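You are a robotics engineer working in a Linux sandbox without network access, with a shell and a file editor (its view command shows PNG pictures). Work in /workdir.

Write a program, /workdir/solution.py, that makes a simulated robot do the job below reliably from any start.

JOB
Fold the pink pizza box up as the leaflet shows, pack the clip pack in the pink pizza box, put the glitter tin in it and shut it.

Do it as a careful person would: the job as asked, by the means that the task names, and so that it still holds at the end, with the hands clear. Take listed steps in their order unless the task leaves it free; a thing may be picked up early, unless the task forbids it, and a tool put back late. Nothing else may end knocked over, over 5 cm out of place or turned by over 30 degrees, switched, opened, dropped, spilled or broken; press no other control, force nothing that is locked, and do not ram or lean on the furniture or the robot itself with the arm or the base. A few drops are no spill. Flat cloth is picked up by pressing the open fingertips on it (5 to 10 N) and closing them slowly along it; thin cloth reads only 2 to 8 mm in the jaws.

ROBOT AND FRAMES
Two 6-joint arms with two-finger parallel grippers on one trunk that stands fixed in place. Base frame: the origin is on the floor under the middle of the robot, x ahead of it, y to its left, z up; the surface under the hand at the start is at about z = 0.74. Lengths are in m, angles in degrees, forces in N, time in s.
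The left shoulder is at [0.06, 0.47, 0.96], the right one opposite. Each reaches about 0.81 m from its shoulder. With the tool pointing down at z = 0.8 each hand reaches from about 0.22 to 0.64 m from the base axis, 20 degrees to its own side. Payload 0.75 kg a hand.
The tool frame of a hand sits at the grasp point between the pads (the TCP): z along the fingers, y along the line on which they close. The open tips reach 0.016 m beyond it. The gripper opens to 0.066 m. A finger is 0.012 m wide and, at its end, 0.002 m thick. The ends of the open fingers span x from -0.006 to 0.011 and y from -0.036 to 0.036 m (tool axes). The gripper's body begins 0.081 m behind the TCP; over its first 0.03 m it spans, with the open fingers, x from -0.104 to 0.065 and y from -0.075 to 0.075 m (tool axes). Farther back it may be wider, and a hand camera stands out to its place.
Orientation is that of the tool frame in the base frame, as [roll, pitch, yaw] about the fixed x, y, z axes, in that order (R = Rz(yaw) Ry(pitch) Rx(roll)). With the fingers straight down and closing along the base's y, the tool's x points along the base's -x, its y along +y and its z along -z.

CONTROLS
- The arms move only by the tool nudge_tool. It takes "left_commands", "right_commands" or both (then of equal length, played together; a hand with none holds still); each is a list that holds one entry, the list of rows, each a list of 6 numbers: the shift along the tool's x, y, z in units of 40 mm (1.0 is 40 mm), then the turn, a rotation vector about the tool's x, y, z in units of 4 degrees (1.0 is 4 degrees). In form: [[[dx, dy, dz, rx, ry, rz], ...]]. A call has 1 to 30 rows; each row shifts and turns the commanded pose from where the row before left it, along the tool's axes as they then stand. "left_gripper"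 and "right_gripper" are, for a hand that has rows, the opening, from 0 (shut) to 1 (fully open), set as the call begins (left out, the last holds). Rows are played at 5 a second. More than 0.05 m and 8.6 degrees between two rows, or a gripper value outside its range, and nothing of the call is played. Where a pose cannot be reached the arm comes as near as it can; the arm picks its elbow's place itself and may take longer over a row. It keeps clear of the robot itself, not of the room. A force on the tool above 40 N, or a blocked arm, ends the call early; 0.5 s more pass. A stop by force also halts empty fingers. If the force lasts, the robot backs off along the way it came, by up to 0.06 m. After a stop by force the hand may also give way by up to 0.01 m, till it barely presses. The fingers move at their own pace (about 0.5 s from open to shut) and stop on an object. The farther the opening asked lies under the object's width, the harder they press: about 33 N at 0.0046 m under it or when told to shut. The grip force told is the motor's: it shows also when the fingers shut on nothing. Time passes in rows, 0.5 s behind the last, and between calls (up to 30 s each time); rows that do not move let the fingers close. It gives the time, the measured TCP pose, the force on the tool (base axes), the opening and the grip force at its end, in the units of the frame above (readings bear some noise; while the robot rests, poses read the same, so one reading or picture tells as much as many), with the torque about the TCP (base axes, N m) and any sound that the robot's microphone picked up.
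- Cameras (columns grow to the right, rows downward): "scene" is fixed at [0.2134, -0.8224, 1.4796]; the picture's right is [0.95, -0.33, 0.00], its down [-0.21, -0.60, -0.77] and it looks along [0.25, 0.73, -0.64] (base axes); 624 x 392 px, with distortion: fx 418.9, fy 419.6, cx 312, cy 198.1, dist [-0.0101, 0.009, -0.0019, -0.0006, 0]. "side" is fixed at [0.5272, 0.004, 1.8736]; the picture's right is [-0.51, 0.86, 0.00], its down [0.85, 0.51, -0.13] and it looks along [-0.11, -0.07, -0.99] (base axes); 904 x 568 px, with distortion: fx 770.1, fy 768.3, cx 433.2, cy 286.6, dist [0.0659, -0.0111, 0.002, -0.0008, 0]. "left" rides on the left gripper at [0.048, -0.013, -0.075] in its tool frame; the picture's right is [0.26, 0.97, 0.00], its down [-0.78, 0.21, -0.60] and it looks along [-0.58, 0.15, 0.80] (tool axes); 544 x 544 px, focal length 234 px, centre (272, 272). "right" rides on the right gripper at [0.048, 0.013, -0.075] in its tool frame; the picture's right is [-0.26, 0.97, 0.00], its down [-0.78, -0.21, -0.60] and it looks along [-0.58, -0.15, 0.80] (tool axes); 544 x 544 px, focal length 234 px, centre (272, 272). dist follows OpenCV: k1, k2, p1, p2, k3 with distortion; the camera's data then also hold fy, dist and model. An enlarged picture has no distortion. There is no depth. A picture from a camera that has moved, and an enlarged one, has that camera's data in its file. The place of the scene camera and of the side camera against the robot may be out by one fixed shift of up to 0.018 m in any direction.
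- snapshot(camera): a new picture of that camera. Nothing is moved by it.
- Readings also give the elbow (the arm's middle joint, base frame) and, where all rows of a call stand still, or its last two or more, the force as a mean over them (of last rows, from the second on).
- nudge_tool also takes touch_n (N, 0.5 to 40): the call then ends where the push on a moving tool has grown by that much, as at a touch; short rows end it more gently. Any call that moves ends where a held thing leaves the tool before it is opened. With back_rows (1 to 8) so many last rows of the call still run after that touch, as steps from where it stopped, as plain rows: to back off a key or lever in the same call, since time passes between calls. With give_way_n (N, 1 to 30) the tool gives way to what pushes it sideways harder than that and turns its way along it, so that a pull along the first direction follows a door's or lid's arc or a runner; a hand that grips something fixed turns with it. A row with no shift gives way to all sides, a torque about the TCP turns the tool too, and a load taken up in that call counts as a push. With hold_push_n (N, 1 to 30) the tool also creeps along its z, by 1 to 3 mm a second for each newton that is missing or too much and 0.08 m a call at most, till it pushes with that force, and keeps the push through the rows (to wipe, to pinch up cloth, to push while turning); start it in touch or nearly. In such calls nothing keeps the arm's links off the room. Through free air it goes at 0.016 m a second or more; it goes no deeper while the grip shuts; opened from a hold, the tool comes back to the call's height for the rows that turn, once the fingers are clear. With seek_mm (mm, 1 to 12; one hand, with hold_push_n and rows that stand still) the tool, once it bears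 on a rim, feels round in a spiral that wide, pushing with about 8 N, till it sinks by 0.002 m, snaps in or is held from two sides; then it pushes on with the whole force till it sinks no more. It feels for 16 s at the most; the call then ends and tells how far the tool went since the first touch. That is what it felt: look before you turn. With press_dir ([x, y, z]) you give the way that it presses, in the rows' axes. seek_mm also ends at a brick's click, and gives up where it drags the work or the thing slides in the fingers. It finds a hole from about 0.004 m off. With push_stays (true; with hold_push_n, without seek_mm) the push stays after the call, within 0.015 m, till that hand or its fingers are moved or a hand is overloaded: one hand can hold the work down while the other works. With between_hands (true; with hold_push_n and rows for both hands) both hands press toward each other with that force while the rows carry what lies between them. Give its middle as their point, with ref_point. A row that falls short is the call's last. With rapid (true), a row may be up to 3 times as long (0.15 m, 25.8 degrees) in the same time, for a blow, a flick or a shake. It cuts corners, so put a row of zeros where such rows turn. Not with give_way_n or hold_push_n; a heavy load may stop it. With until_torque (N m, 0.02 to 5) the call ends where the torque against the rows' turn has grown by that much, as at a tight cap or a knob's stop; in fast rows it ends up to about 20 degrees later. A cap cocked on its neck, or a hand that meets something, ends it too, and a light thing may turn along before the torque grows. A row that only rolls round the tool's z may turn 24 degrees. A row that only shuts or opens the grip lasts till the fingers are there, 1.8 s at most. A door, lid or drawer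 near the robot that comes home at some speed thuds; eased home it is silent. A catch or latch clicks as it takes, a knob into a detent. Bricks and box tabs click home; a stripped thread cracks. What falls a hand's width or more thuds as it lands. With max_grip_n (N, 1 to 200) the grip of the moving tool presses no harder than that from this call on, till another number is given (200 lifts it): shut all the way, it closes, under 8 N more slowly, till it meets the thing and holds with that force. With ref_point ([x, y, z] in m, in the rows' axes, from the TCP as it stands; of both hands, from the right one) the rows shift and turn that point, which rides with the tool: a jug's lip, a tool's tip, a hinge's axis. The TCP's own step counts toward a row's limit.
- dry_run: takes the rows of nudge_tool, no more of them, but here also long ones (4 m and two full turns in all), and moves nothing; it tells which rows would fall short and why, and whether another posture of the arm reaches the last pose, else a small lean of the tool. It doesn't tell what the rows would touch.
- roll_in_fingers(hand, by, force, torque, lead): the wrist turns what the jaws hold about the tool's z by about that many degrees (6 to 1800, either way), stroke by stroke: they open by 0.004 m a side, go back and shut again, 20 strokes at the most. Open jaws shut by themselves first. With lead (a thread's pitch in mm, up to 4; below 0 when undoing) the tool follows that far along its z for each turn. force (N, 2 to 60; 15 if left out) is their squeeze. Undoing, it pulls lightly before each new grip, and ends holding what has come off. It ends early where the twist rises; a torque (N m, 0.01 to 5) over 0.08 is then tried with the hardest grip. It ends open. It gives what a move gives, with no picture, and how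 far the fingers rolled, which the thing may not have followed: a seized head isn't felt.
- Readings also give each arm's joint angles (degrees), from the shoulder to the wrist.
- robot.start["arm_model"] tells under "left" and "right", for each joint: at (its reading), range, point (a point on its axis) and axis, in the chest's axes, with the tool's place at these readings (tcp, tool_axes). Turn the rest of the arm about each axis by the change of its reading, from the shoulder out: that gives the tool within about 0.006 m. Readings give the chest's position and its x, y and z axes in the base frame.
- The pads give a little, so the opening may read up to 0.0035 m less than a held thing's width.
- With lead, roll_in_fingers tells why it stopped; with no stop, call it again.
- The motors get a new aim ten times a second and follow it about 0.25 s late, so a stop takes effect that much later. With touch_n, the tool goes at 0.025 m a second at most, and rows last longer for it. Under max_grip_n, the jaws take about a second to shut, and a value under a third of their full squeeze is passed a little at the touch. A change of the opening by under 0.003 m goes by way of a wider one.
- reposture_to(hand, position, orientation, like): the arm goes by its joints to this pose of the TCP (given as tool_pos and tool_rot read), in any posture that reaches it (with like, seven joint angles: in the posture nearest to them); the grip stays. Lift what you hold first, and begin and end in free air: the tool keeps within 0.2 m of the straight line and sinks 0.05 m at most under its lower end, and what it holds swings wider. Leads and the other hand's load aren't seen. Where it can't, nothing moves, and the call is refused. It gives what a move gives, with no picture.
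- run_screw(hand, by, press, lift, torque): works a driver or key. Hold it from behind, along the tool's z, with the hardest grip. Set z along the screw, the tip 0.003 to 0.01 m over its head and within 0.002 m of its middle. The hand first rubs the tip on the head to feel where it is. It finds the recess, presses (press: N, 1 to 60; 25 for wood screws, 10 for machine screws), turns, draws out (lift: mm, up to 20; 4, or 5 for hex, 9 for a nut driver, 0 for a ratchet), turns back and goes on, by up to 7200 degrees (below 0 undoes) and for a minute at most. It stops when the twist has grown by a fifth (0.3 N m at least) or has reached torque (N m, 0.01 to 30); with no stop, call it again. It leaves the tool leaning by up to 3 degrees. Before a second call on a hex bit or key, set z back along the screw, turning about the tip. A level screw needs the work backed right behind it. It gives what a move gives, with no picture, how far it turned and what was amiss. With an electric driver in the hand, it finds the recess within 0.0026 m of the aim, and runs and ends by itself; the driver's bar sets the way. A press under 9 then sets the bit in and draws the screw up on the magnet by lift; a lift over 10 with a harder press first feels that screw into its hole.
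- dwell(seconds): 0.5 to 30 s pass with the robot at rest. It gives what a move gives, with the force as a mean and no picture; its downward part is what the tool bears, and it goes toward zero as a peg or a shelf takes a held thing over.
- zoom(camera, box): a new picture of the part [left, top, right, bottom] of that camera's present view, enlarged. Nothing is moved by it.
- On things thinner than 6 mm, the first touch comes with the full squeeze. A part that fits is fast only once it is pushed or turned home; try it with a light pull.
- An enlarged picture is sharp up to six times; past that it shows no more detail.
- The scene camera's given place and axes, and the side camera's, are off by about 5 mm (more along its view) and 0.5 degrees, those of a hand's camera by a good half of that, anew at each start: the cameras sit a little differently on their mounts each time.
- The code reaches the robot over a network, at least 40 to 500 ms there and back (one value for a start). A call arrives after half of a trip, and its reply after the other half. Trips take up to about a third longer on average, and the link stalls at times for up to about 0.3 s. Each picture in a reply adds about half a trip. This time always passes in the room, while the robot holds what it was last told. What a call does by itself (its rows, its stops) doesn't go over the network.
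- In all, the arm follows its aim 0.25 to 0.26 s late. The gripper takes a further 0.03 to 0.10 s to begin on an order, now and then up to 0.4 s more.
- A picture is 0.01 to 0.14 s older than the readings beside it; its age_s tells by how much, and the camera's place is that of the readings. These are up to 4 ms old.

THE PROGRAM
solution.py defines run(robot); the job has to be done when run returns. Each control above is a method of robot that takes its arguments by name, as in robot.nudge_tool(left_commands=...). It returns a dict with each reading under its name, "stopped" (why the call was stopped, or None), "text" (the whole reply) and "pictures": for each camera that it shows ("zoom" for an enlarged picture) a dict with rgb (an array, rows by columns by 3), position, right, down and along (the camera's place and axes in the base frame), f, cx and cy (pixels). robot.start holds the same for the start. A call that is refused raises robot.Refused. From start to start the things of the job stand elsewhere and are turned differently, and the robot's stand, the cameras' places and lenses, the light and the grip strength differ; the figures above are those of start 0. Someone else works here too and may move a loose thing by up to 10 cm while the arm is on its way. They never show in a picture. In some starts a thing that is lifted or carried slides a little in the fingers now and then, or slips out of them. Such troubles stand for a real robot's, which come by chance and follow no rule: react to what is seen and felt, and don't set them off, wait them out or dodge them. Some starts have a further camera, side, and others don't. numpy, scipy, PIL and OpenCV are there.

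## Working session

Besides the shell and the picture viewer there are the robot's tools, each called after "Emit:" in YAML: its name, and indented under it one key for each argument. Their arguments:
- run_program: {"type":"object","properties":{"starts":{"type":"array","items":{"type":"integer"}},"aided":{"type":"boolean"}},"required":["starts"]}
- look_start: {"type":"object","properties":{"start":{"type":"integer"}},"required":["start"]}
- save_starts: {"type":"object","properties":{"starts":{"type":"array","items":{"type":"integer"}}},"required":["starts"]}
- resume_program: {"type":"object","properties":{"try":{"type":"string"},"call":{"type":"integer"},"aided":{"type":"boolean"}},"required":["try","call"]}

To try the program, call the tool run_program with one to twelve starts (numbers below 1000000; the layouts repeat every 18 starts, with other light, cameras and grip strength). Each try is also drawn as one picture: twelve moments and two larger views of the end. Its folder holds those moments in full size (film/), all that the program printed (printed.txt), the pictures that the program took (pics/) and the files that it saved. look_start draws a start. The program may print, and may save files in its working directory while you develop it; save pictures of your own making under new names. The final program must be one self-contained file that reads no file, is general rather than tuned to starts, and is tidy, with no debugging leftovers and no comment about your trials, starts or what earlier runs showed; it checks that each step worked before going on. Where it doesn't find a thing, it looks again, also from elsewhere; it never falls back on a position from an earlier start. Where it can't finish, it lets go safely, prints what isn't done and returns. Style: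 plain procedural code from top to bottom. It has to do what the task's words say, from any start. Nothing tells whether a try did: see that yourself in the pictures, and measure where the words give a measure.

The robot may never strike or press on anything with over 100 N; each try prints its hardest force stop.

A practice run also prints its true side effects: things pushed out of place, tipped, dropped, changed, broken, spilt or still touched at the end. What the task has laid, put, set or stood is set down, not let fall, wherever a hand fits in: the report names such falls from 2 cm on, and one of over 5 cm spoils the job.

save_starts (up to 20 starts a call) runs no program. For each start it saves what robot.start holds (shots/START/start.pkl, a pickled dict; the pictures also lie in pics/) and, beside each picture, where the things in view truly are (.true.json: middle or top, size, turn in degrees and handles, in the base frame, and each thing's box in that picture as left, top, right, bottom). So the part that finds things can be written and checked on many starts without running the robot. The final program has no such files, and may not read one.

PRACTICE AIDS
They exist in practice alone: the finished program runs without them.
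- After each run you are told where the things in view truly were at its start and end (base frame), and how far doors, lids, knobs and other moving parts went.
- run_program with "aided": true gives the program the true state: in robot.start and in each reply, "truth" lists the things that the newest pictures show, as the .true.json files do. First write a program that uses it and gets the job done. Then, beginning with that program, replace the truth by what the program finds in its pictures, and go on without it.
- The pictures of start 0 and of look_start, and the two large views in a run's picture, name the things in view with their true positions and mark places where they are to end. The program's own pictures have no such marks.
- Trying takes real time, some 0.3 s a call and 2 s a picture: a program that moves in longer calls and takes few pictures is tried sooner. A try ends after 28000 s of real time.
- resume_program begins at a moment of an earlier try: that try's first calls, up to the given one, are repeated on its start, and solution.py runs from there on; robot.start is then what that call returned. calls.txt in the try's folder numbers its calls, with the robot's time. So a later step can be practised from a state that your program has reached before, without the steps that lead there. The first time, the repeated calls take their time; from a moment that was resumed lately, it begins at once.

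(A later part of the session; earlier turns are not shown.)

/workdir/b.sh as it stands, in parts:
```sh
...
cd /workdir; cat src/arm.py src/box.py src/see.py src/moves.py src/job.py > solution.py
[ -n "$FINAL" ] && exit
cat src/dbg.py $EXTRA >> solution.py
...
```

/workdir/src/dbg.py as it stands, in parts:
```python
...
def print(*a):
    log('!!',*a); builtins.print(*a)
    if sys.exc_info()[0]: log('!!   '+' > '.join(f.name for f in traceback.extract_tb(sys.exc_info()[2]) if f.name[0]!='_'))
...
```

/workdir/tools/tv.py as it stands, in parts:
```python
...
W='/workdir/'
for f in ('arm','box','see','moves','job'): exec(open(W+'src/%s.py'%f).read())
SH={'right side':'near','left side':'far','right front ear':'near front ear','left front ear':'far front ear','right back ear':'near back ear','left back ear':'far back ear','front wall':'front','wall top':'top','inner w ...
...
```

```bash
cd /workdir && sed -n 900,1490p solution.py
```

```text
def bear(hand, inner, out, R, width, force):
    """Stand the inner fingertip on the card; gives the push to ask for so that it presses with this force."""
    move(hand, [jaws(inner + EZ * height, out, R, -2, width) for height in (0.052, 0.012)], step=0.022, twist=7.5,
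         grip=width, max_grip_n=200)
    move(hand, [jaws(inner + EZ * height, out, R, -2, width) for height in (0.005, 0.001, 0, 0)], push=np.outer([0, 0, -8, -15], EZ))
    if true_pose(hand)[0][2] > inner[2] + 0.015:
        raise Setback('the %s hand came down on the flap' % hand)
    return float(np.clip(18 + force - ARM[hand]['force'][2], 8, force + 5))


def first_stroke(hand, hinge, out, R, length, force):
    """Pinch a flap that lies flat on the table by its edge, and lift it."""
    inner, width = hinge - out * 0.012 + EZ * (0.003 + tip_down(R)), 0.012 + length
    press = bear(hand, inner, out, R, min(OPEN, width + 0.009), force)
    slid = (true_pose(hand)[0] - aimed(hand)[0]) @ out
    inner, width = inner + out * 0.002, width - 0.002
    follow(hand, [jaws(inner, out, R, roll, width) for roll in (-2, -2, -4.2, -4.2, -2.4, -2.4)],
           [-EZ * press - out * pull for pull in (0, 0, 0, 4, 8, 10)], grip=width - slid - 0.005, max_grip_n=8)
    follow(hand, [jaws(inner, out, R, roll, width - 0.002) for roll in np.linspace(0, 33, 7)[1:]],
           [-EZ * press - out * 10], grip=length - 0.003, max_grip_n=10)
    ease_off(hand, inner, out, R)


def stroke(hand, inner, out, R, steps, force):
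    """Bend a flap that already stands off the table farther, by rolling the hand and closing the jaws."""
    press = bear(hand, inner, out, R, min(OPEN, steps[0, 2] + 0.009), force)
    if move(hand, [jaws(inner, out, R, -2, steps[0, 2])], grip=steps[0, 2] - (0.016 if steps[0, 0] < 12 else 0.008),
            push=[0, 0, -press], max_grip_n=12, rest=2):
        shift, done = max(ARM[hand]['width'] - steps[0, 2] - 0.002, -0.005), 0
        rolled = int(np.argmax(steps[:, 1] > steps[-1, 1] - 0.1))
        for end in np.linspace(rolled, len(steps) - 1, 1 + int(np.ceil((len(steps) - rolled - 4) / 28))).astype(int):
            rows = np.linspace(done, end, 3 if done else 7).astype(int)[1:]
            poses, width = [jaws(inner, out, R, steps[k, 1], steps[k, 2] + shift) for k in rows], steps[end, 2] + shift
            if not move(hand, poses, twist=8.4, grip=min(ARM[hand]['grip'], width - 0.006), max_grip_n=15):
                break
            if ARM[hand]['width'] > width + 0.005:
                break
            done = end
    ease_off(hand, inner, out, R)


def ease_off(hand, inner, out, R):
    """Take the load off the rolled fingers, open them and lift them clear."""
    roll, width = np.degrees(np.arcsin(true_pose(hand)[1][:, 2] @ out)), ARM[hand]['width']
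    count = 1 + int((OPEN - width) / np.interp(from_shoulder(hand, inner), [0.3, 0.45], [0.02, OPEN]))
    inner = inner + EZ * 0.002
    move(hand, [jaws(inner, out, R, roll, width)], push=[0, 0, -8], max_grip_n=6)
    for part in np.arange(1, count + 1) / count:
        opening = width + (OPEN - width) * part
        move(hand, [jaws(inner, out, R, roll * (1 - 0.4 * part), opening)], step=0.04, twist=8.4, grip=opening)
    for _ in range(2):
        if move(hand, [jaws(inner + EZ * 0.006, out, R, roll * 0.4, OPEN), jaws(inner + EZ * 0.048, out, R, 0, OPEN)],
                step=0.03, twist=8.4, push=NO_PUSH, grip=OPEN, max_grip_n=200):
            break
    rise(hand, 0.13)


def crease(hand, name, spot, goal, bend):
    """Bend a flap, stroke by stroke, until it stays at the goal angle. False if it stands, but is out of reach."""
    point, axis, outline = PANELS[name][1:]
    outward = np.array([-axis[1], axis[0]])
    length, place = max((np.array(outline) - point) @ outward) / 1000, np.array(point) + spot * np.abs(axis)
    force = 25 if 'wing' in name else np.interp(from_shoulder(hand, at(*place, 0)), [0.25, 0.45], [24, 29])
    rolls = cycle(PINCH_ROLLS[name == 'far wing':])
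    for count in range(18):
        rest, out, overloads = max(0, BOX['angles'][name]), way(*outward, 0), WORLD['overloads']
        if rest > goal:
            return True
        flat = rest < (5 if count % 3 else 9)
        inset = 0.009 if flat else min(0.058 - length * np.cos(np.radians(rest)), length + (0.002 if name in SIGNS else -0.004))
        steps = stroke_plan(length, 0, inset, 38) if flat else stroke_plan(length, rest, inset, min(176, bend))
        try:
            R = stroke_tool(hand, at(*place, 3) - out * inset, out, steps)
        except Setback:
            if rest < 50:
                raise
            return False
        if not count or not is_over(hand, (at(*place, 0), R), 0.06, 25):
            fly(hand, (at(*place, 0), R), 0.13)
        if count and flat:
            first_stroke(hand, at(*place, 0), out, about(cross(out, EZ), next(rolls)) @ R, length, force)
        elif count:
            stroke(hand, at(*place, 3) - out * inset + EZ * tip_down(R), out, R, steps, force - 4 * (rest > 12))
            bend += 4 * (rest > 55)
        force = max(21, force - 2 * (WORLD['overloads'] > overloads))
        loose = [swing(name, 0, 108)] + [swing(ear, -60, 0) for ear in family(name)[1:] if rest > 25]
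        look(hand, *place, *(loose if count or not flat else []), here=True)
    raise Setback('the %s does not stay up' % name)


def against(point, normal, R, depth):
    """Pose at which the shut fingers touch a point from behind the normal, this far up from their tips."""
    n = unit(R.T @ normal * [1, 1, 0])
    reach = abs(n[1]) * (0.002 + 0.41 * depth) + abs(n[0]) * (0.005 + (0.2 if n[0] > 0 else 0.38) * depth)
    return point + R @ (EZ * depth - n * reach), R


def fold_ear(hand, side, end, bend):
    """Sweep an ear round its hinge with the shut fingertips."""
    ear, point = '%s %s ear' % (side, end), np.array([SIGNS[side] * 149, 138 if end == 'front' else -138, 0])
    angles = np.r_[BOX['angles'][ear] - 22, np.linspace(BOX['angles'][ear], bend, 11)]
    edge = [on(ear, point, {ear: angle}) for angle in angles]
    normals = [unit(on(ear, point + EZ, {ear: angle}) - place) for angle, place in zip(angles, edge)]
    choices = []
    for tilt in (0, 8, 16, 24, 32, 40):
        for skew in (0, 35, -35):
            for roll in (0, 60, -60, 120, -120):
                R = leaning(hand, edge[5], tilt, roll, skew)
                choices.append(([against(place, normal, R, 0.022) for place, normal in zip(edge, normals)], tilt / 60))
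    poses = easiest(hand, choices)
    fly(hand, poses[0], 0.08)
    move(hand, poses[:1], step=0.025, grip=0, max_grip_n=200)
    if true_pose(hand)[0][2] > poses[0][0][2] + 0.012:
        raise Setback('the %s hand came down on the %s' % (hand, ear))
    follow(hand, poses[1:], [normal * angle / 80 for angle, normal in zip(angles, normals)][1:], rest=1)
    move(hand, [poses[-3], lifted(poses[-5], 0.09)], step=0.025, push=NO_PUSH)


# The front wall, and the inner wall that rolls down over the ears.

# The leading fingertip's v and z, the tool's roll, the opening and the downward force, as the inner wall is rolled down.
ROLL_PATH = [(100, 91, -38.5, 50, 1), (87, 84, -38.5, 50, 2.4), (81, 76, -40, 50, 3.4), (78, 68, -32.5, 50, 3.4),
             (88, 61, -38, 28, 6), (88, 44, -35, 28, 10), (74.5, 39, -9.4, 40, 3.4), (77, 27, 3, 34, 3.4), (80, 18, -1, 29, 2)]
LOCKED = {'front': 89.5, 'top': 81, 'inner': 98}
FRONT_GUESSES = [LOCKED] + [{'front': front, 'top': top, 'inner': inner} for front in range(0, 71, 7)
                            for top, inner in ((1, 1), (10, 5), (22, 10), (42, 10), (42, 35), (43, 62)) if front > 25 or top < 20]


def wall_point(distance, front, bend):
    """Point on the outside of the inner wall, and its inward normal, with the front wall and the roll at these angles."""
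    angles = {'front': front, 'top': bend / 2, 'inner': bend / 2}
    point = on('inner', (0, 162.4 + distance, 0), angles)
    return point, unit(on('inner', (0, 162.4 + distance, 1), angles) - point)


def swung(pose, pivot, axis, angle):
    return pivot + about(axis, angle) @ (pose[0] - pivot), about(axis, angle) @ pose[1]


def raise_front(hand):
    """While the other hand lifts the blank by its far wall, get under the front wall; then bend it up."""
    points, choices, helper = [wall_point(33, front, 13) for front in (13, 24, 36, 48, 60, 72, 82)], [], other(hand)
    for skew in (0, 15, -15, 30):
        out = about(EZ, skew) @ way(0, -1, 0)
        places = [at(40, 228, 17), at(40, 200, 15)] + [point - normal * 0.004 + way(0.04, 0, 0) for point, normal in points]
        choices.append(([(place, tool_axes(out - EZ * 1.1, -out)) for place in places], abs(skew) / 100))
    poses, held = easiest(hand, choices), aimed(helper)
    fly(hand, poses[0], 0.06)
    ARM[helper]['way down'] = [held]
    move(helper, [shifted(swung(held, at(-101.5, 0, 0), way(0, -1, 0), 10), EZ * 0.012)], step=0.012, twist=3, push=NO_PUSH)
    check_hold(helper)
    move(hand, poses[:2], step=0.015, grip=0, max_grip_n=200, rest=1)
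    move(helper, [held], step=0.012, twist=3)
    ARM[helper]['way down'] = []
    move(helper, [held], push=[0, 0, -12])
    follow(hand, poses[2:], [normal * 1.5 for _, normal in points], rest=1)
    move(hand, [poses[-3], poses[-4], shifted(poses[-4], way(0, 0.03, 0.03))], step=0.025, push=NO_PUSH)


def roll_front(hand):
    """One fingertip brings the inner wall over the ears and down while the other one stays before the front wall."""
    front, bend = BOX['angles']['front'], BOX['angles']['top'] + BOX['angles']['inner']
    if bend < 60:
        stages = [(wall_point(40, angle, max(bend, least))[0], -38.5, 0.05) for angle, least in np.linspace((front, 0), (66, 24), 3)]
        path = ROLL_PATH
    else:
        stages = [(on('front', (0, 146, 0), {'front': angle}) + way(0, -0.046, 0.042), -42, 0.062) for angle in np.linspace(front, 86, 5)]
        path = ROLL_PATH[4:]
    stages += [(at(0, v, z), roll, width / 1000) for v, z, roll, width, _ in path]
    choices = []
    for side in (1, -1):
        for tilt in (0, 0.15, 0.3, 0.45):
            R = tool_axes(way(tilt, 0, -1), way(side, 0, 0))
            poses = [jaws(lead, way(0, 1, 0), R, roll, width) for lead, roll, width in stages]
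            choices.append(([shifted(poses[0], way(0, 0.022, 0))] + poses + [(at(0, 102, 12), R)], tilt))
    poses = easiest(hand, choices)
    fly(hand, shifted(poses[0], way(0, 0.015, 0)), 0.12)
    move(hand, poses[:1], grip=stages[0][2], max_grip_n=200)
    follow(hand, poses[1:6], [way(0, -0.4 * k, -0.15 * k * k * (bend < 60)) for k in range(5)], rest=1)
    for pose, (_, _, _, width, force) in zip(poses[6:-1], ROLL_PATH[-len(poses[6:-1]):]):
        move(hand, [pose], step=0.008, twist=5, grip=width / 1000, push=way(0, -1.2, -force))
        if true_pose(hand)[0][2] > pose[0][2] + 0.016:
            raise Setback('the inner wall does not go down')
    seat_tabs(hand, poses[-1][1])


def seat_tabs(hand, R):
    """Squeeze the foot of the rolled wall, rocking the fingers so that the tabs ride over the floor and drop in."""
    def pose(roll, width):
        return jaws(at(0, 108, 12), way(0, -1, 0), R, roll, width)

    ARM[hand]['holds'] = 'front'
    move(hand, [pose(-3, 0.022)], grip=0, max_grip_n=200, push=NO_PUSH, rest=2)
    for roll in (7, -5, 10, -6, 12, -8, 14, -9, 14, -10):
        move(hand, [pose(roll, ARM[hand]['width'])], twist=4, rest=1)
        if roll < 0 and (ARM[hand]['width'] < 0.0096 or WORLD['clicked']):
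            break
    move(hand, [pose(-5, ARM[hand]['width'])], max_grip_n=8, push=[0, 0, -8], rest=1)
    check_hold(hand)
    BOX['angles'].update(LOCKED, **{side + ' front ear': 90 for side in SIGNS})


def press_tabs(hand):
    """While the other hand holds the rolled wall flat and leans aside, press on its top until the tabs click home."""
    def on_top(v, R):
        return at(85, v, 54) + R @ (np.clip(R[2] * 5, -1, 1) * [0.005, 0.002, 0]), R

    helper, choices = other(hand), []
    release(hand)
    held = aimed(helper)
    move(helper, easiest(helper, [([swung(held, held[0], way(0, 1, 0), -lean)], -lean / 60) for lean in (29, 15, 0)]), twist=4)
    for tilt in (45, 50, 55):
        for bearing in (20, 30, 40, 55):
            for roll in (0, 30, -30):
                out = about(EZ, bearing) @ way(0, 1, 0)
                pose = on_top(102, tool_axes(out * np.tan(np.radians(tilt)) - EZ, -out) @ about(EZ, roll))
                choices.append(([pose, shifted(pose, way(0, -0.02, 0.03))], tilt / 100 + abs(roll) / 200))
    R = easiest(hand, choices)[0][1]
    fly(hand, on_top(50, R))
    look(hand, 0, 0, here=True)
    fly(hand, on_top(70, R), 0.09)
    for v, force in ((101.5, 20), (99.5, 22), (103.5, 26), (101.5, 26)):
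        top = on_top(v, R)
        move(hand, [shifted(top, EZ * 0.012), top], grip=0, max_grip_n=200)
        move(hand, [top, top, top], push=[0, 0, -force], rest=1)
        move(hand, [top, shifted(top, EZ * 0.015)], push=NO_PUSH)
        if WORLD['clicked']:
            break
    move(hand, [lifted(on_top(30, R), 0.11)])


# The back wall and the lid.

# Distance from the lid's hinge, angle of the back wall and of the lid, tilt of the tool, forward and downward force.
LID_PATH = [(120, 60, 28, 50, 1, 0), (60, 64, 24, 50, 2, 0), (24, 68, 20, 50, 2, 0), (24, 80, 22, 50, 2, 0),
            (24, 91, 27, 48, 3, 1), (25, 92, 42, 44, 3, 4), (30, 91, 54, 40, 3, 4), (50, 90, 62, 36, 3, 3),
            (80, 90, 67, 32, 2, 2), (115, 90, 71, 30, 1, 1.5), (150, 90, 74, 30, 1, 1), (150, 90, 84, 30, 0, 2),
            (160, 90, 90, 30, 0, 10)]
OPEN_LID_GUESSES = [{'back': back, 'lid': lid} for back in range(0, 61, 5) for lid in (-10, -2, 6, 14) if back + lid > -3]
LID_GUESSES = ([{'lid': lid, 'back': 89} for lid in (90, 86, 82, 78, 74, 70, 64, 58, 50)]
               + [{'lid': lid, 'back': back} for back in range(20, 81, 10) for lid in range(0, 61, 10)])


def lid_point(distance, back, lid):
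    """Point on the outside of the lid, and its inward normal, with the back wall and the lid at these angles."""
    angles = {'back': back, 'lid': lid}
    point = on('lid', (0, -155.8 - distance, 0), angles)
    return point, unit(on('lid', (0, -155.8 - distance, 1), angles) - point)


def lid_poses(hand, back, lid, path):
    """Poses of the shut fingertips: two that lead behind the lid, those that bring it to the path, and the path's."""
    if back + lid < 60:
        states = [(185, *angles, 50) for angles in np.linspace((back, lid), (55, 30), 5)[1:]]
        under = lid_point(203, back, lid)[0] + way(0, 0.012, -0.022)
        entry = [under - way(0, 0.045, 0), under]
    else:
        states, (point, normal) = [], lid_point(120, back, lid)
        entry = [point - normal * 0.05, point - normal * 0.01]
    states += path
    places, choices = entry + [point - normal * 0.004 for point, normal in (lid_point(*state[:3]) for state in states)], []
    for skew in (0, -20, -40):
        out = about(EZ, skew) @ way(0, 1, 0)
        choices.append(([(place, tool_axes(out * np.tan(np.radians(state[3])) - EZ, out))
                         for place, state in zip(places, states[:1] * 2 + states)], -skew / 100))
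    return easiest(hand, choices, max(2, len(places) - 7))


def raise_back(hand):
    """While the other hand tips the box by its front wall, get under the lid; then push the back wall upright."""
    poses, helper = lid_poses(hand, 13, 7, LID_PATH[:5]), other(hand)
    start, held = shifted(poses[0], way(0, -0.03, 0)), aimed(helper)
    fly(hand, start, 0.12)
    ARM[helper]['way down'] = [held]
    move(helper, [swung(held, at(0, 108, 0), way(-1, 0, 0), 27)], twist=3.5, push=NO_PUSH, rest=2)
    check_hold(helper)
    move(hand, [start, shifted(poses[1], way(0, 0.02, 0))], grip=0, max_grip_n=200)
    move(helper, [held], twist=3.5)
    ARM[helper]['way down'] = []
    move(helper, [held], push=[0, 0, -8])
    move(hand, poses[2:10], step=0.03)
    move(hand, poses[10:], step=0.008, push=way(0, 3, -1), rest=1)
    move(hand, poses[-2:4:-1] + [shifted(poses[5], way(0, -0.13, 0))], step=0.025, push=NO_PUSH)
    rise(hand, 0.25)


def backstop(hand):
    """Stand the open fingertips on the table before the front wall, so that the box cannot slide forward."""
    choices = [([(at(0, 115, 0), tool_axes(way(lean, -np.tan(np.radians(tilt)), -1), way(0, 1, 0)))], abs(tilt - 38) / 50 + abs(lean))
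               for tilt in (30, 38, 46) for lean in (0, -0.1, 0.1)]
    stand_on(hand, *easiest(hand, choices)[0], 10)


def shut_lid(hand):
    """Push the lid over from behind, near its hinge first, while the other hand guides the flap in; then press it down."""
    back, lid, helper = BOX['angles']['back'], BOX['angles']['lid'], other(hand)
    path = [state for state in LID_PATH[:-3] if state[1] + state[2] > back + lid] + LID_PATH[-3:]
    poses, pushed = lid_poses(hand, back, lid, path), path[-9:]
    fly(hand, poses[0], max(0.25, box_height() + 0.05))
    move(hand, poses[:-len(pushed)], step=0.03, grip=0, max_grip_n=200)
    for pose, state in zip(poses[-len(pushed):-2], pushed):
        arrived = move(hand, [pose], step=0.012, push=way(0, state[4], -state[5]))
        if not arrived or np.linalg.norm(true_pose(hand)[0] - pose[0]) > 0.022:
            move(hand, [poses[-len(pushed)], poses[0]], push=NO_PUSH)
            raise Setback('the lid sticks on its way')
    R = aimed(helper)[1]
    move(helper, [(at(0, 118, 30), R), (at(0, 138, 50), R)], step=0.025, push=NO_PUSH)
    move(helper, [(at(0, 138, 69), R)], grip=0)
    move(helper, [(at(0, 91, 69), R)], step=0.012)
    move(hand, [poses[-2]], step=0.008, push=[0, 0, -path[-2][5]], rest=1)
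    move(helper, [(at(0, 140, 80), R)])
    move(hand, [poses[-1]], step=0.008, push=[0, 0, -path[-1][5]], rest=2)
    move(hand, [lifted(poses[-1], 0.075)], step=0.008, push=[0, 0, 0])


# The goods.

# Where the fingertips stand (x, y) and the bearing of the camera's side, for one view of the table after the other.
TABLE_VIEWS = [(0.44, 0.4, 90), (0.33, 0.2, 130), (0.52, 0.26, 110), (0.3, 0.48, 120), (0.36, 0.04, 110), (0.45, 0.55, 90)]


def locate(hand, name):
    """The middle and the heading of a thing, wherever it lies on this hand's side of the table."""
    for x, y, bearing in TABLE_VIEWS:
        side, point = about(EZ, bearing) @ EX, np.array([x, y, TABLE + 0.26])
        fly(hand, (point, tool_axes(-side * 0.15 - EZ, side)))
        open_jaws(hand)
        found = find_good(take_picture(hand), name, point - side * 0.08, 0.33)
        if found:
            return found
    raise Setback('the %s is not found' % name)


def carry_poses(hand, centre, headings, spots):
    """Where the hand takes a thing, lifts it, has it over the box and sets it down."""
    choices = []
    for tilt in (0, 0.15, 0.3, 0.45, 0.6):
        for heading in headings:
            for u, v, turned in spots:
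                along, ahead = about(EZ, heading) @ EX, about(EZ, turned) @ way(1, 0, 0)
                for side in (1, -1):
                    take = (centre + EZ * 0.011, tool_axes(along * tilt - EZ, along * side))
                    put = (at(u, v, 8), tool_axes(ahead * tilt - EZ, ahead * side))
                    choices.append(([take, lifted(take, 0.078), lifted(put, 0.078), put], tilt))
    return easiest(hand, choices)


def stow(hand, name, headings, spots):
    """Carry a thing into the box and set it down at one of these spots; gives where it then lies (u, v in mm)."""
    before, (centre, heading) = np.zeros(3), locate(hand, name)
    for _ in range(6):
        take, over, above, put = carry_poses(hand, centre, headings(heading), spots)
        if not is_over(hand, take, 0.015, 10) or aimed(hand)[0][2] > TABLE + 0.12:
            fly(hand, take)
        if np.linalg.norm(centre - before) < 0.012:
            break
        before, (centre, heading) = centre, find_good(take_picture(hand), name, centre, 0.13) or locate(hand, name)
    else:
        raise Setback('the %s does not stay in one place' % name)
    move(hand, [lifted(take, 0.05), take], step=0.015, rest=1)
    if true_pose(hand)[0][2] > take[0][2] + 0.006:
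        raise Setback('the fingers did not get down beside the %s' % name)
    ARM[hand]['holds'] = name
    move(hand, [take], grip=0, max_grip_n=25, rest=3)
    check_hold(hand)
    for pose, way_down in ((over, [take]), (above, [over, take]), (put, [above, over, take])):
        arrived = move(hand, [pose], step=0.015 if pose is put else 0.025, twist=8, rest=1)
        ARM[hand]['way down'] = way_down if ARM[hand]['width'] > 0.04 else []
        check_hold(hand)
        if not arrived or true_pose(hand)[0][2] > pose[0][2] + 0.017:
            raise Setback('the %s met something on its way' % name)
    ARM[hand]['way down'] = []
    release(hand)
    shot = take_picture(hand)
    centre, heading = find_good(shot, name, put[0], 0.13) or find_good(shot, name, put[0], 0.02, 0.35) or locate(hand, name)
    corners = np.array([(a, b, 0) for a in (1, -1) for b in (1, -1)]) * np.r_[GOODS[name][0], 0] @ about(EZ, heading).T
    corners = (corners + 1000 * (centre - at(0, 0, 0))) @ turn([0, 0, BOX['pose'][2]])
    if np.abs(corners[:, :2]).max() > 90:
        raise Setback('the %s does not lie well inside the box' % name)
    return corners[:, :2].mean(0)


# The steps of the job. Each one looks first, leaves out what is done, and checks its work, so it can be run again.

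# Place of the fingertips (x, y of the left hand, y of the right one, height), tilt and roll, for the views of the flat blank.
FLAT_VIEWS = [(0.36, 0.115, -0.205, 0.14, 25, 140), (0.41, 0.115, -0.205, 0.17, 15, 70), (0.42, 0.1, -0.22, 0.2, -8, 20),
              (0.36, 0.1, -0.28, 0.2, 0, 0), (0.34, 0.06, -0.34, 0.14, 20, -60), (0.34, 0.02, -0.36, 0.18, 0, -130)]
# Poses of the box at which the arms have room for each part of the work.
SIDE_PLACES = {'near': (0.405, -0.19, -0.07), 'far': (0.36, -0.19, 0)}
FRONT_EAR_PLACES = {'near': (0.405, -0.19, -0.07), 'far': (0.335, -0.2, 0)}
ROLL_PLACE = (0.34, -0.105, 0)
LID_PLACES = {'near': (0.41, -0.1, -0.03), 'far': (0.365, -0.1, 0)}
PACKING_PLACE = (0.39, -0.095, 0)


def require(condition, trouble):
    if not condition:
        raise Setback(trouble)


def astray(place, distance):
    return np.abs((BOX['pose'] - place) * [1, 1, 0.2]).max() > distance


def find_blank(attempt):
    for hand in HANDS:
        point = np.array([0.33, SIDE[hand] * 0.2, TABLE + 0.24])
        fly(hand, (point, leaning(hand, point, 0)))
    shots = []
    for x, left, right, height, tilt, roll in FLAT_VIEWS:
        for hand, y in (('right', right), ('left', left)):
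            point = np.array([x - 0.015 * attempt, y - 0.02 * attempt, TABLE + height])
            fly(hand, (point, leaning(hand, point, tilt, roll)))
        shots += [take_picture(hand) for hand in HANDS]
    BOX['pose'] = np.array([0.38, -0.1, 0])
    BOX['pose'] = search(shots)
    calibrate(shots)
    require(calibrate(shots) >= 3, 'the flat blank is not seen clearly')


def side_walls(attempt):
    def tow(wall, goal):
        release('left')
        hold_wall('right', wall, 0, goal)
        release('right')

    if attempt:
        look('right', 0, -30, swing('near', 0, 96), swing('far', 0, 96))
    park('right')
    for side in ('near', 'far') if BOX['pose'][0] > 0.42 else ('far', 'near'):
        standing = max(SIGNS, key=BOX['angles'].get)
        if BOX['angles'][side] > 84.5:
            continue
        if BOX['angles'][standing] > 60:
            tow(standing, SIDE_PLACES[side])
        pin('left', 185, 35)
        if not crease('right', side, -60, 84.5, 173):
            tow(side, SIDE_PLACES[side])
            pin('left', 185, 35)
            require(crease('right', side, -60, 84.5, 173), 'the %s wall is out of reach' % side)
    release('left')
    look('right', 0, -30, swing('near', 54, 96), swing('far', 54, 96))
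    require(min(BOX['angles'][side] for side in SIGNS) > 82, 'a side wall leans outward')


def front_ears(attempt):
    for side in ('near', 'far'):
        ear = side + ' front ear'
        look('left', 0, 110, swing(ear, -60, 108))
        if BOX['angles'][ear] < 72:
            if side == 'near' and BOX['pose'][0] < 0.385:
                hold_wall('right', 'far', 0, FRONT_EAR_PLACES[side])
                release('right')
                look('left', 0, 110)
            hold_wall('right', side, 12, FRONT_EAR_PLACES[side])
            look('left', 0, 110, swing(ear, -60, 108))
            fold_ear('left', side, 'front', 162 + 4 * attempt)
            look('left', 0, 110, swing(ear, -60, 108))
            require(BOX['angles'][ear] > 72, 'the %s does not stay in' % ear)


def front_wall(attempt):
    look('left', 0, 110, FRONT_GUESSES)
    if BOX['angles']['front'] < 22:
        hold_wall('right', 'far', 12, FRONT_EAR_PLACES['far'])
        look('left', 0, 110)
        raise_front('left')
        look('left', 0, 110, FRONT_GUESSES)
        require(BOX['angles']['front'] > 22, 'the front wall does not stay up')


def inner_wall(attempt):
    if attempt:
        look('left', 0, 80, FRONT_GUESSES)
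    if BOX['angles']['front'] > 80 and BOX['angles']['top'] + BOX['angles']['inner'] > 160:
        hold_wall('left', 'front', 8, ROLL_PLACE)
    else:
        WORLD['clicked'] = False
        if astray(ROLL_PLACE, 0.015):
            hold_wall('right', 'far', 12, ROLL_PLACE)
        release('right')
        pin('right', -45, 45)
        look('left', 0, 110, FRONT_GUESSES)
        roll_front('left')
    if not WORLD['clicked']:
        press_tabs('right')
    release('left')
    park('right')
    look('left', 0, 60, FRONT_GUESSES)
    require(BOX['angles']['front'] > 80 and WORLD['clicked'], 'the tabs have not clicked home')


def back_ears(attempt):
    if attempt:
        look('left', 0, 60)
    for side in ('far', 'near'):
        ear = side + ' back ear'
        hold_wall('left', 'front', 8, LID_PLACES[side], *LID_PLACES.values())
        look('right', 0, -150, swing(ear, -60, 108))
        if BOX['angles'][ear] < 76:
            fold_ear('right', side, 'back', 165 + 3 * attempt)
            look('right', 0, -150, swing(ear, -60, 108))
            require(BOX['angles'][ear] > 76, 'the %s does not stay in' % ear)


def wings_and_flap(attempt):
    if attempt:
        look('left', 0, 60)
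    # A wing only passes inside its side wall if it leans in about as far as that wall does.
    goals = {side: np.clip(BOX['angles'][side] - 0.5, 88, 91) for side in SIGNS}
    for name, side, spot, goal, bend in (('near wing', 'near', -230, goals['near'], 156),
                                         ('far wing', 'far', -230, goals['far'], 156), ('flap', 'far', 0, 63, 122)):
        if BOX['angles'][name] < goal:
            hold_wall('left', 'front', 8, LID_PLACES[side], *LID_PLACES.values())
            require(crease('right', name, spot - 20 * attempt, goal, bend), 'the %s is out of reach' % name)
    for side, sign in SIGNS.items():
        look('right', 60 * sign, -230, swing(side + ' wing', 60, 108))
        require(BOX['angles'][side + ' wing'] > goals[side] - 3, 'the %s wing has been pushed back' % side)


def back_wall(attempt):
    if attempt:
        look('right', 0, -200, OPEN_LID_GUESSES)
        look('left', 0, 60)
    if BOX['angles']['back'] < 12:
        hold_wall('left', 'front', 8, PACKING_PLACE)
        look('right', 0, -200)
        raise_back('right')
        look('right', 0, -200, OPEN_LID_GUESSES)
        require(BOX['angles']['back'] > 12, 'the back wall has not taken its crease')
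    hold_wall('left', 'front', 0, PACKING_PLACE)
    release('left')


def clip_pack(attempt):
    look('left', 0, 60)
    WORLD['pack'] = stow('left', 'clip pack', lambda heading: (heading, heading + 180), [(42, 15, -90), (-42, 15, -90)])


def glitter_tin(attempt):
    look('left', 0, 60)
    stow('left', 'glitter tin', lambda _: range(-135, 91, 45), [(-42 * np.sign(WORLD['pack'][0]), 35, -60)])


def lid(attempt):
    look('left', 0, 30, *([LID_GUESSES] if attempt else []))
    if BOX['angles']['back'] + BOX['angles']['lid'] < 110 and astray(PACKING_PLACE, 0.025):
        hold_wall('left', 'front', 0, PACKING_PLACE)
        release('left')
        look('left', 0, 30)
    backstop('left')
    shut_lid('right')
    release('left')
    park('right')
    look('left', 0, 0, LID_GUESSES)
    require(BOX['angles']['back'] + BOX['angles']['lid'] > 175, 'the lid does not stay shut')


STEPS = [(find_blank, 'finding the blank'), (side_walls, 'the side walls'), (front_ears, 'the front ears'),
         (front_wall, 'the front wall'), (inner_wall, 'the inner wall and its tabs'), (back_ears, 'the back ears'),
         (wings_and_flap, "the lid's wings and flap"), (back_wall, 'the back wall'), (clip_pack, 'packing the clip pack'),
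         (glitter_tin, 'putting in the glitter tin'), (lid, 'shutting the lid')]


def clear_hands():
    for hand in HANDS:
        try:
            release(hand)
            park(hand)
        except Setback as trouble:
            print('Could not clear the %s hand: %s.' % (hand, trouble))


def run(robot):
    set_up(robot)
    for number, (step, what) in enumerate(STEPS):
        for attempt in range(4):
            try:
                step(attempt)
                break
            except Setback as trouble:
                print('Setback at %s: %s.' % (what, trouble))
                clear_hands()
        else:
            print('Not done: %s.' % '; '.join(left for _, left in STEPS[number:]))
            return
    clear_hands()
    print('The box is folded, packed and shut.')
```

```bash
cd /workdir && python3 - <<'E'
import re
for f in ['arm','box','see','moves','job']:
    p='src/%s.py'%f; s=open(p).read(); print(f, repr(s[:20]), repr(s[-20:]))
E
sed -i 's|^\[ -n "\$FINAL" \] && exit|python3 -c "import re;s=open(\x27solution.py\x27).read();open(\x27solution.py\x27,\x27w\x27).write(re.sub(r\x27\\n{4,}\x27,\x27\\n\\n\\n\x27,s))"\n[ -n "$FINAL" ] \&\& exit|' b.sh; cat b.sh; FINAL=1 ./b.sh; wc solution.py; python3 -c "import ast;ast.parse(open('solution.py').read());print('ok')"; python3 -m pyflakes solution.py 2>&1 | head; mkdir -p keep/final1 && cp solution.py keep/final1/
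```

```text
arm '"""Fold the pink piz' 'R @ about(EZ, roll)\n'
box '\n\nTABLE = 0.74\nSIGNS' 'LE], spin @ pose[1]\n'
see '\n\ndef card_shapes():' '> least else None\n\n\n'
moves '\n\n# Balls that cover' 'ners[:, :2].mean(0)\n'
job '\n\n# The steps of the' " packed and shut.')\n"
#!/bin/bash
# ./b.sh : development build (with logging); FINAL=1 : clean build
cd /workdir; cat src/arm.py src/box.py src/see.py src/moves.py src/job.py > solution.py
python3 -c "import re;s=open('solution.py').read();open('solution.py','w').write(re.sub(r'\n{4,}','\n\n\n',s))"
[ -n "$FINAL" ] && exit
cat src/dbg.py $EXTRA >> solution.py
if [ -n "$RES" ]; then echo "RESUME='$(base64 -w0 $RES)'" >> solution.py; python3 -c "import pickle;print('resume at call',pickle.load(open('$RES','rb'))[1])"; else echo "RESUME=None" >> solution.py; fi
 1487  9763 72636 solution.py
ok
python3.13: No module named pyflakes
```

Emit:
run_program:
  starts: [300,301,302,303,304,305,306,307,308,309,310,311]
  aided: false

```text
start 300: the program ran to its end; ended at 768 s after 524 calls; force stops 3, the hardest at 44 N; side effects: none; picture: runs/044_start300/film.png
truly, at the start (base frame, m): pink pizza box middle [0.384, -0.129, 0.741], turned 151.0 degrees; clip pack middle [0.544, 0.259, 0.754], turned -33.0 degrees; pink pizza box inside top [0.383, -0.131, 0.743], turned 151.0 degrees; glitter tin middle [0.469, 0.159, 0.754], turned -47.0 degrees; goods tray middle [0.511, 0.215, 0.745], turned -37.0 degrees; pink pizza box right front ear middle [0.339, 0.048, 0.741], turned to 0.0 degrees (shut 90.0, open 0.0); pink pizza box right side middle [0.274, -0.067, 0.741], turned to 0.0 degrees (shut 90.0, open 0.0); pink pizza box inner wall middle [0.475, 0.034, 0.741], turned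 to 0.0 degrees (shut 90.0, open 0.0); pink pizza box wall top middle [0.462, 0.01, 0.741], turned to -0.0 degrees (shut 90.0, open 0.0); pink pizza box back wall middle [0.32, -0.244, 0.741], turned to -0.0 degrees (shut 90.0, open 0.0); pink pizza box right back ear middle [0.21, -0.182, 0.741], turned to 0.0 degrees (shut 90.0, open 0.0); pink pizza box front wall middle [0.448, -0.015, 0.741], turned to -0.0 degrees (shut 90.0, open 0.0); pink pizza box left side middle [0.494, -0.191, 0.741], turned to 0.0 degrees (shut 90.0, open 0.0); pink pizza box left back ear middle [0.43, -0.305, 0.741], turned to 0.0 degrees (shut 90.0, open 0.0); pink pizza box left front ear middle [0.558, -0.075, 0.741], turned to -0.0 degrees (shut 90.0, open 0.0); pink pizza box lid middle [0.258, -0.354, 0.741], turned to -0.0 degrees (shut 90.0, open 0.0)
truly, at the end (base frame, m): pink pizza box middle [0.397, -0.092, 0.741], turned -179.0 degrees; clip pack middle [0.354, -0.077, 0.753], turned 1.0 degrees; pink pizza box wall top middle [0.395, 0.012, 0.791], turned to 81.3 degrees (shut 90.0, open 0.0); pink pizza box right front ear middle [0.322, 0.01, 0.766], turned to 89.6 degrees (shut 90.0, open 0.0); pink pizza box front wall middle [0.395, 0.015, 0.766], turned to 89.5 degrees (shut 90.0, open 0.0); pink pizza box inner wall middle [0.395, 0.008, 0.767], turned to 97.8 degrees (shut 90.0, open 0.0); goods tray middle [0.511, 0.215, 0.745], turned -37.0 degrees; pink pizza box lid flap middle [0.395, 0.005, 0.765], turned to 88.7 degrees (shut 90.0, open 0.0); pink pizza box right back ear middle [0.325, -0.197, 0.766], turned to 89.6 degrees (shut 90.0, open 0.0); pink pizza box back wall middle [0.399, -0.198, 0.766], turned to 89.9 degrees (shut 90.0, open 0.0);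 pink pizza box left front ear middle [0.467, 0.013, 0.766], turned to 89.6 degrees (shut 90.0, open 0.0); pink pizza box left back ear middle [0.474, -0.193, 0.766], turned to 89.6 degrees (shut 90.0, open 0.0); pink pizza box lid middle [0.397, -0.097, 0.788], turned to 91.5 degrees (shut 90.0, open 0.0); pink pizza box right side middle [0.295, -0.094, 0.766], turned to 89.4 degrees (shut 90.0, open 0.0); pink pizza box right lid wing middle [0.3, -0.096, 0.768], turned to 90.4 degrees (shut 90.0, open 0.0); pink pizza box left lid wing middle [0.494, -0.092, 0.768], turned to 90.1 degrees (shut 90.0, open 0.0)
truly, parts that move: pink pizza box right front ear turns from 90 (shut) to 0 (open) degrees: 0 at the start, -43.2 to 167.4 on the way, 89.6 at the end; pink pizza box right side turns from 90 (shut) to 0 (open) degrees: 0 at the start, 0 to 151 on the way, 89.4 at the end; pink pizza box inner wall turns from 90 (shut) to 0 (open) degrees: 0 at the start, 0 to 108.9 on the way, 97.8 at the end; pink pizza box wall top turns from 90 (shut) to 0 (open) degrees: -0 at the start, -0.6 to 98.1 on the way, 81.3 at the end; pink pizza box back wall turns from 90 (shut) to 0 (open) degrees: -0 at the start, -0.4 to 90.6 on the way, 89.9 at the end; pink pizza box right back ear turns from 90 (shut) to 0 (open) degrees: 0 at the start, -43.2 to 171.2 on the way, 89.6 at the end; pink pizza box front wall turns from 90 (shut) to 0 (open) degrees: -0 at the start, -0.4 to 90.6 on the way, 89.5 at the end; pink pizza box left side turns from 90 (shut) to 0 (open) degrees: 0 at the start, 0 to 149.7 on the way, 89.5 at the end
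The box is folded, packed and shut.

start 301: the program ran to its end; ended at 780 s after 532 calls; force stops 3, the hardest at 44 N; side effects: none; picture: runs/044_start301/film.png
truly, at the start (base frame, m): pink pizza box middle [0.315, -0.177, 0.741], turned -169.0 degrees; clip pack middle [0.421, 0.137, 0.754], turned -143.0 degrees; pink pizza box inside top [0.315, -0.178, 0.743], turned -169.0 degrees; glitter tin middle [0.352, 0.241, 0.754], turned -157.0 degrees; goods tray middle [0.391, 0.182, 0.745], turned -147.0 degrees; pink pizza box front wall middle [0.289, -0.048, 0.741], turned to -0.0 degrees (shut 90.0, open 0.0); pink pizza box wall top middle [0.284, -0.021, 0.741], turned to -0.0 degrees (shut 90.0, open 0.0); pink pizza box left side middle [0.438, -0.152, 0.741], turned to 0.0 degrees (shut 90.0, open 0.0); pink pizza box left front ear middle [0.412, -0.022, 0.741], turned to -0.0 degrees (shut 90.0, open 0.0); pink pizza box inner wall middle [0.278, 0.006, 0.741], turned to 0.0 degrees (shut 90.0, open 0.0); pink pizza box right side middle [0.191, -0.201, 0.741], turned to 0.0 degrees (shut 90.0, open 0.0); pink pizza box back wall middle [0.341, -0.305, 0.741], turned to -0.0 degrees (shut 90.0, open 0.0); pink pizza box left back ear middle [0.464, -0.28, 0.741], turned to 0.0 degrees (shut 90.0, open 0.0); pink pizza box right back ear middle [0.217, -0.33, 0.741], turned to 0.0 degrees (shut 90.0, open 0.0); pink pizza box lid middle [0.365, -0.429, 0.741], turned to 0.0 degrees (shut 90.0, open 0.0); pink pizza box left lid wing middle [0.48, -0.409, 0.741], turned to 0.0 degrees (shut 90.0, open 0.0)
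truly, at the end (base frame, m): pink pizza box middle [0.391, -0.093, 0.741], turned -176.0 degrees; clip pack middle [0.345, -0.077, 0.753], turned 4.0 degrees; pink pizza box inside top [0.391, -0.095, 0.743], turned -176.0 degrees; glitter tin middle [0.429, -0.053, 0.753], turned -77.0 degrees; goods tray middle [0.391, 0.183, 0.745], turned -147.0 degrees; pink pizza box wall top middle [0.385, 0.01, 0.791], turned to 83.2 degrees (shut 90.0, open 0.0); pink pizza box right front ear middle [0.312, 0.006, 0.766], turned to 89.6 degrees (shut 90.0, open 0.0); pink pizza box front wall middle [0.384, 0.014, 0.766], turned to 89.5 degrees (shut 90.0, open 0.0); pink pizza box inner wall middle [0.385, 0.007, 0.767], turned to 95.9 degrees (shut 90.0, open 0.0); pink pizza box right back ear middle [0.323, -0.201, 0.766], turned to 89.6 degrees (shut 90.0, open 0.0); pink pizza box lid flap middle [0.385, 0.003, 0.765], turned to 88.7 degrees (shut 90.0, open 0.0); pink pizza box back wall middle [0.398, -0.199, 0.766], turned to 90.0 degrees (shut 90.0, open 0.0); pink pizza box left front ear middle [0.457, 0.015, 0.766], turned to 89.6 degrees (shut 90.0, open 0.0); pink pizza box left back ear middle [0.472, -0.191, 0.766], turned to 89.6 degrees (shut 90.0, open 0.0); pink pizza box lid middle [0.391, -0.098, 0.788], turned to 91.6 degrees (shut 90.0, open 0.0); pink pizza box right side middle [0.29, -0.099, 0.766], turned to 89.5 degrees (shut 90.0, open 0.0)
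truly, parts that move: pink pizza box front wall turns from 90 (shut) to 0 (open) degrees: -0 at the start, -0.4 to 90.9 on the way, 89.5 at the end; pink pizza box wall top turns from 90 (shut) to 0 (open) degrees: -0 at the start, -0.4 to 98.3 on the way, 83.2 at the end; pink pizza box left side turns from 90 (shut) to 0 (open) degrees: 0 at the start, 0 to 145.6 on the way, 89.5 at the end; pink pizza box left front ear turns from 90 (shut) to 0 (open) degrees: -0 at the start, -21.5 to 166.2 on the way, 89.6 at the end; pink pizza box inner wall turns from 90 (shut) to 0 (open) degrees: 0 at the start, 0 to 108.3 on the way, 95.9 at the end; pink pizza box right side turns from 90 (shut) to 0 (open) degrees: 0 at the start, 0 to 151.8 on the way, 89.5 at the end; pink pizza box back wall turns from 90 (shut) to 0 (open) degrees: -0 at the start, -0.6 to 90.6 on the way, 90 at the end; pink pizza box left back ear turns from 90 (shut) to 0 (open) degrees: 0 at the start, -21.8 to 169.7 on the way, 89.6 at the end
The box is folded, packed and shut.

start 302: the program ran to its end; ended at 835 s after 551 calls; force stops 4, the hardest at 45 N; side effects: none; picture: runs/044_start302/film.png
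truly, at the start (base frame, m): pink pizza box middle [0.344, -0.098, 0.741], turned 172.0 degrees; clip pack middle [0.412, 0.201, 0.754], turned 103.0 degrees; pink pizza box inside top [0.344, -0.1, 0.743], turned 172.0 degrees; glitter tin middle [0.535, 0.221, 0.754], turned 89.0 degrees; pink pizza box right side middle [0.219, -0.081, 0.741], turned to 0.0 degrees (shut 90.0, open 0.0); pink pizza box front wall middle [0.363, 0.032, 0.741], turned to -0.0 degrees (shut 90.0, open 0.0); pink pizza box left side middle [0.469, -0.116, 0.741], turned to 0.0 degrees (shut 90.0, open 0.0); pink pizza box inner wall middle [0.37, 0.086, 0.741], turned to 0.0 degrees (shut 90.0, open 0.0); goods tray middle [0.466, 0.21, 0.745], turned 99.0 degrees; pink pizza box back wall middle [0.326, -0.228, 0.741], turned to -0.0 degrees (shut 90.0, open 0.0); pink pizza box wall top middle [0.366, 0.059, 0.741], turned to -0.0 degrees (shut 90.0, open 0.0); pink pizza box right front ear middle [0.238, 0.05, 0.741], turned to -0.0 degrees (shut 90.0, open 0.0); pink pizza box left front ear middle [0.488, 0.015, 0.741], turned to -0.0 degrees (shut 90.0, open 0.0); pink pizza box right back ear middle [0.201, -0.21, 0.741], turned to 0.0 degrees (shut 90.0, open 0.0); pink pizza box left back ear middle [0.451, -0.245, 0.741], turned to 0.0 degrees (shut 90.0, open 0.0); pink pizza box lid middle [0.308, -0.353, 0.741], turned to 0.0 degrees (shut 90.0, open 0.0)
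truly, at the end (base frame, m): pink pizza box middle [0.39, -0.094, 0.741], turned -178.0 degrees; clip pack middle [0.346, -0.081, 0.753], turned -179.0 degrees; pink pizza box inside top [0.39, -0.096, 0.743], turned -178.0 degrees; glitter tin middle [0.434, -0.062, 0.753], turned 121.0 degrees; goods tray middle [0.466, 0.21, 0.745], turned 99.0 degrees; pink pizza box wall top middle [0.386, 0.009, 0.791], turned to 81.7 degrees (shut 90.0, open 0.0); pink pizza box front wall middle [0.386, 0.013, 0.766], turned to 89.5 degrees (shut 90.0, open 0.0); pink pizza box inner wall middle [0.387, 0.005, 0.767], turned to 97.3 degrees (shut 90.0, open 0.0); pink pizza box right back ear middle [0.32, -0.2, 0.765], turned to 89.6 degrees (shut 90.0, open 0.0); pink pizza box lid flap middle [0.387, 0.002, 0.764], turned to 88.3 degrees (shut 90.0, open 0.0); pink pizza box back wall middle [0.393, -0.201, 0.766], turned to 89.9 degrees (shut 90.0, open 0.0); pink pizza box left front ear middle [0.459, 0.011, 0.766], turned to 89.6 degrees (shut 90.0, open 0.0); pink pizza box left back ear middle [0.467, -0.195, 0.766], turned to 89.6 degrees (shut 90.0, open 0.0); pink pizza box lid middle [0.39, -0.099, 0.787], turned to 91.9 degrees (shut 90.0, open 0.0); pink pizza box right side middle [0.289, -0.097, 0.766], turned to 91.3 degrees (shut 90.0, open 0.0); pink pizza box right lid wing middle [0.294, -0.1, 0.768], turned to 92.9 degrees (shut 90.0, open 0.0)
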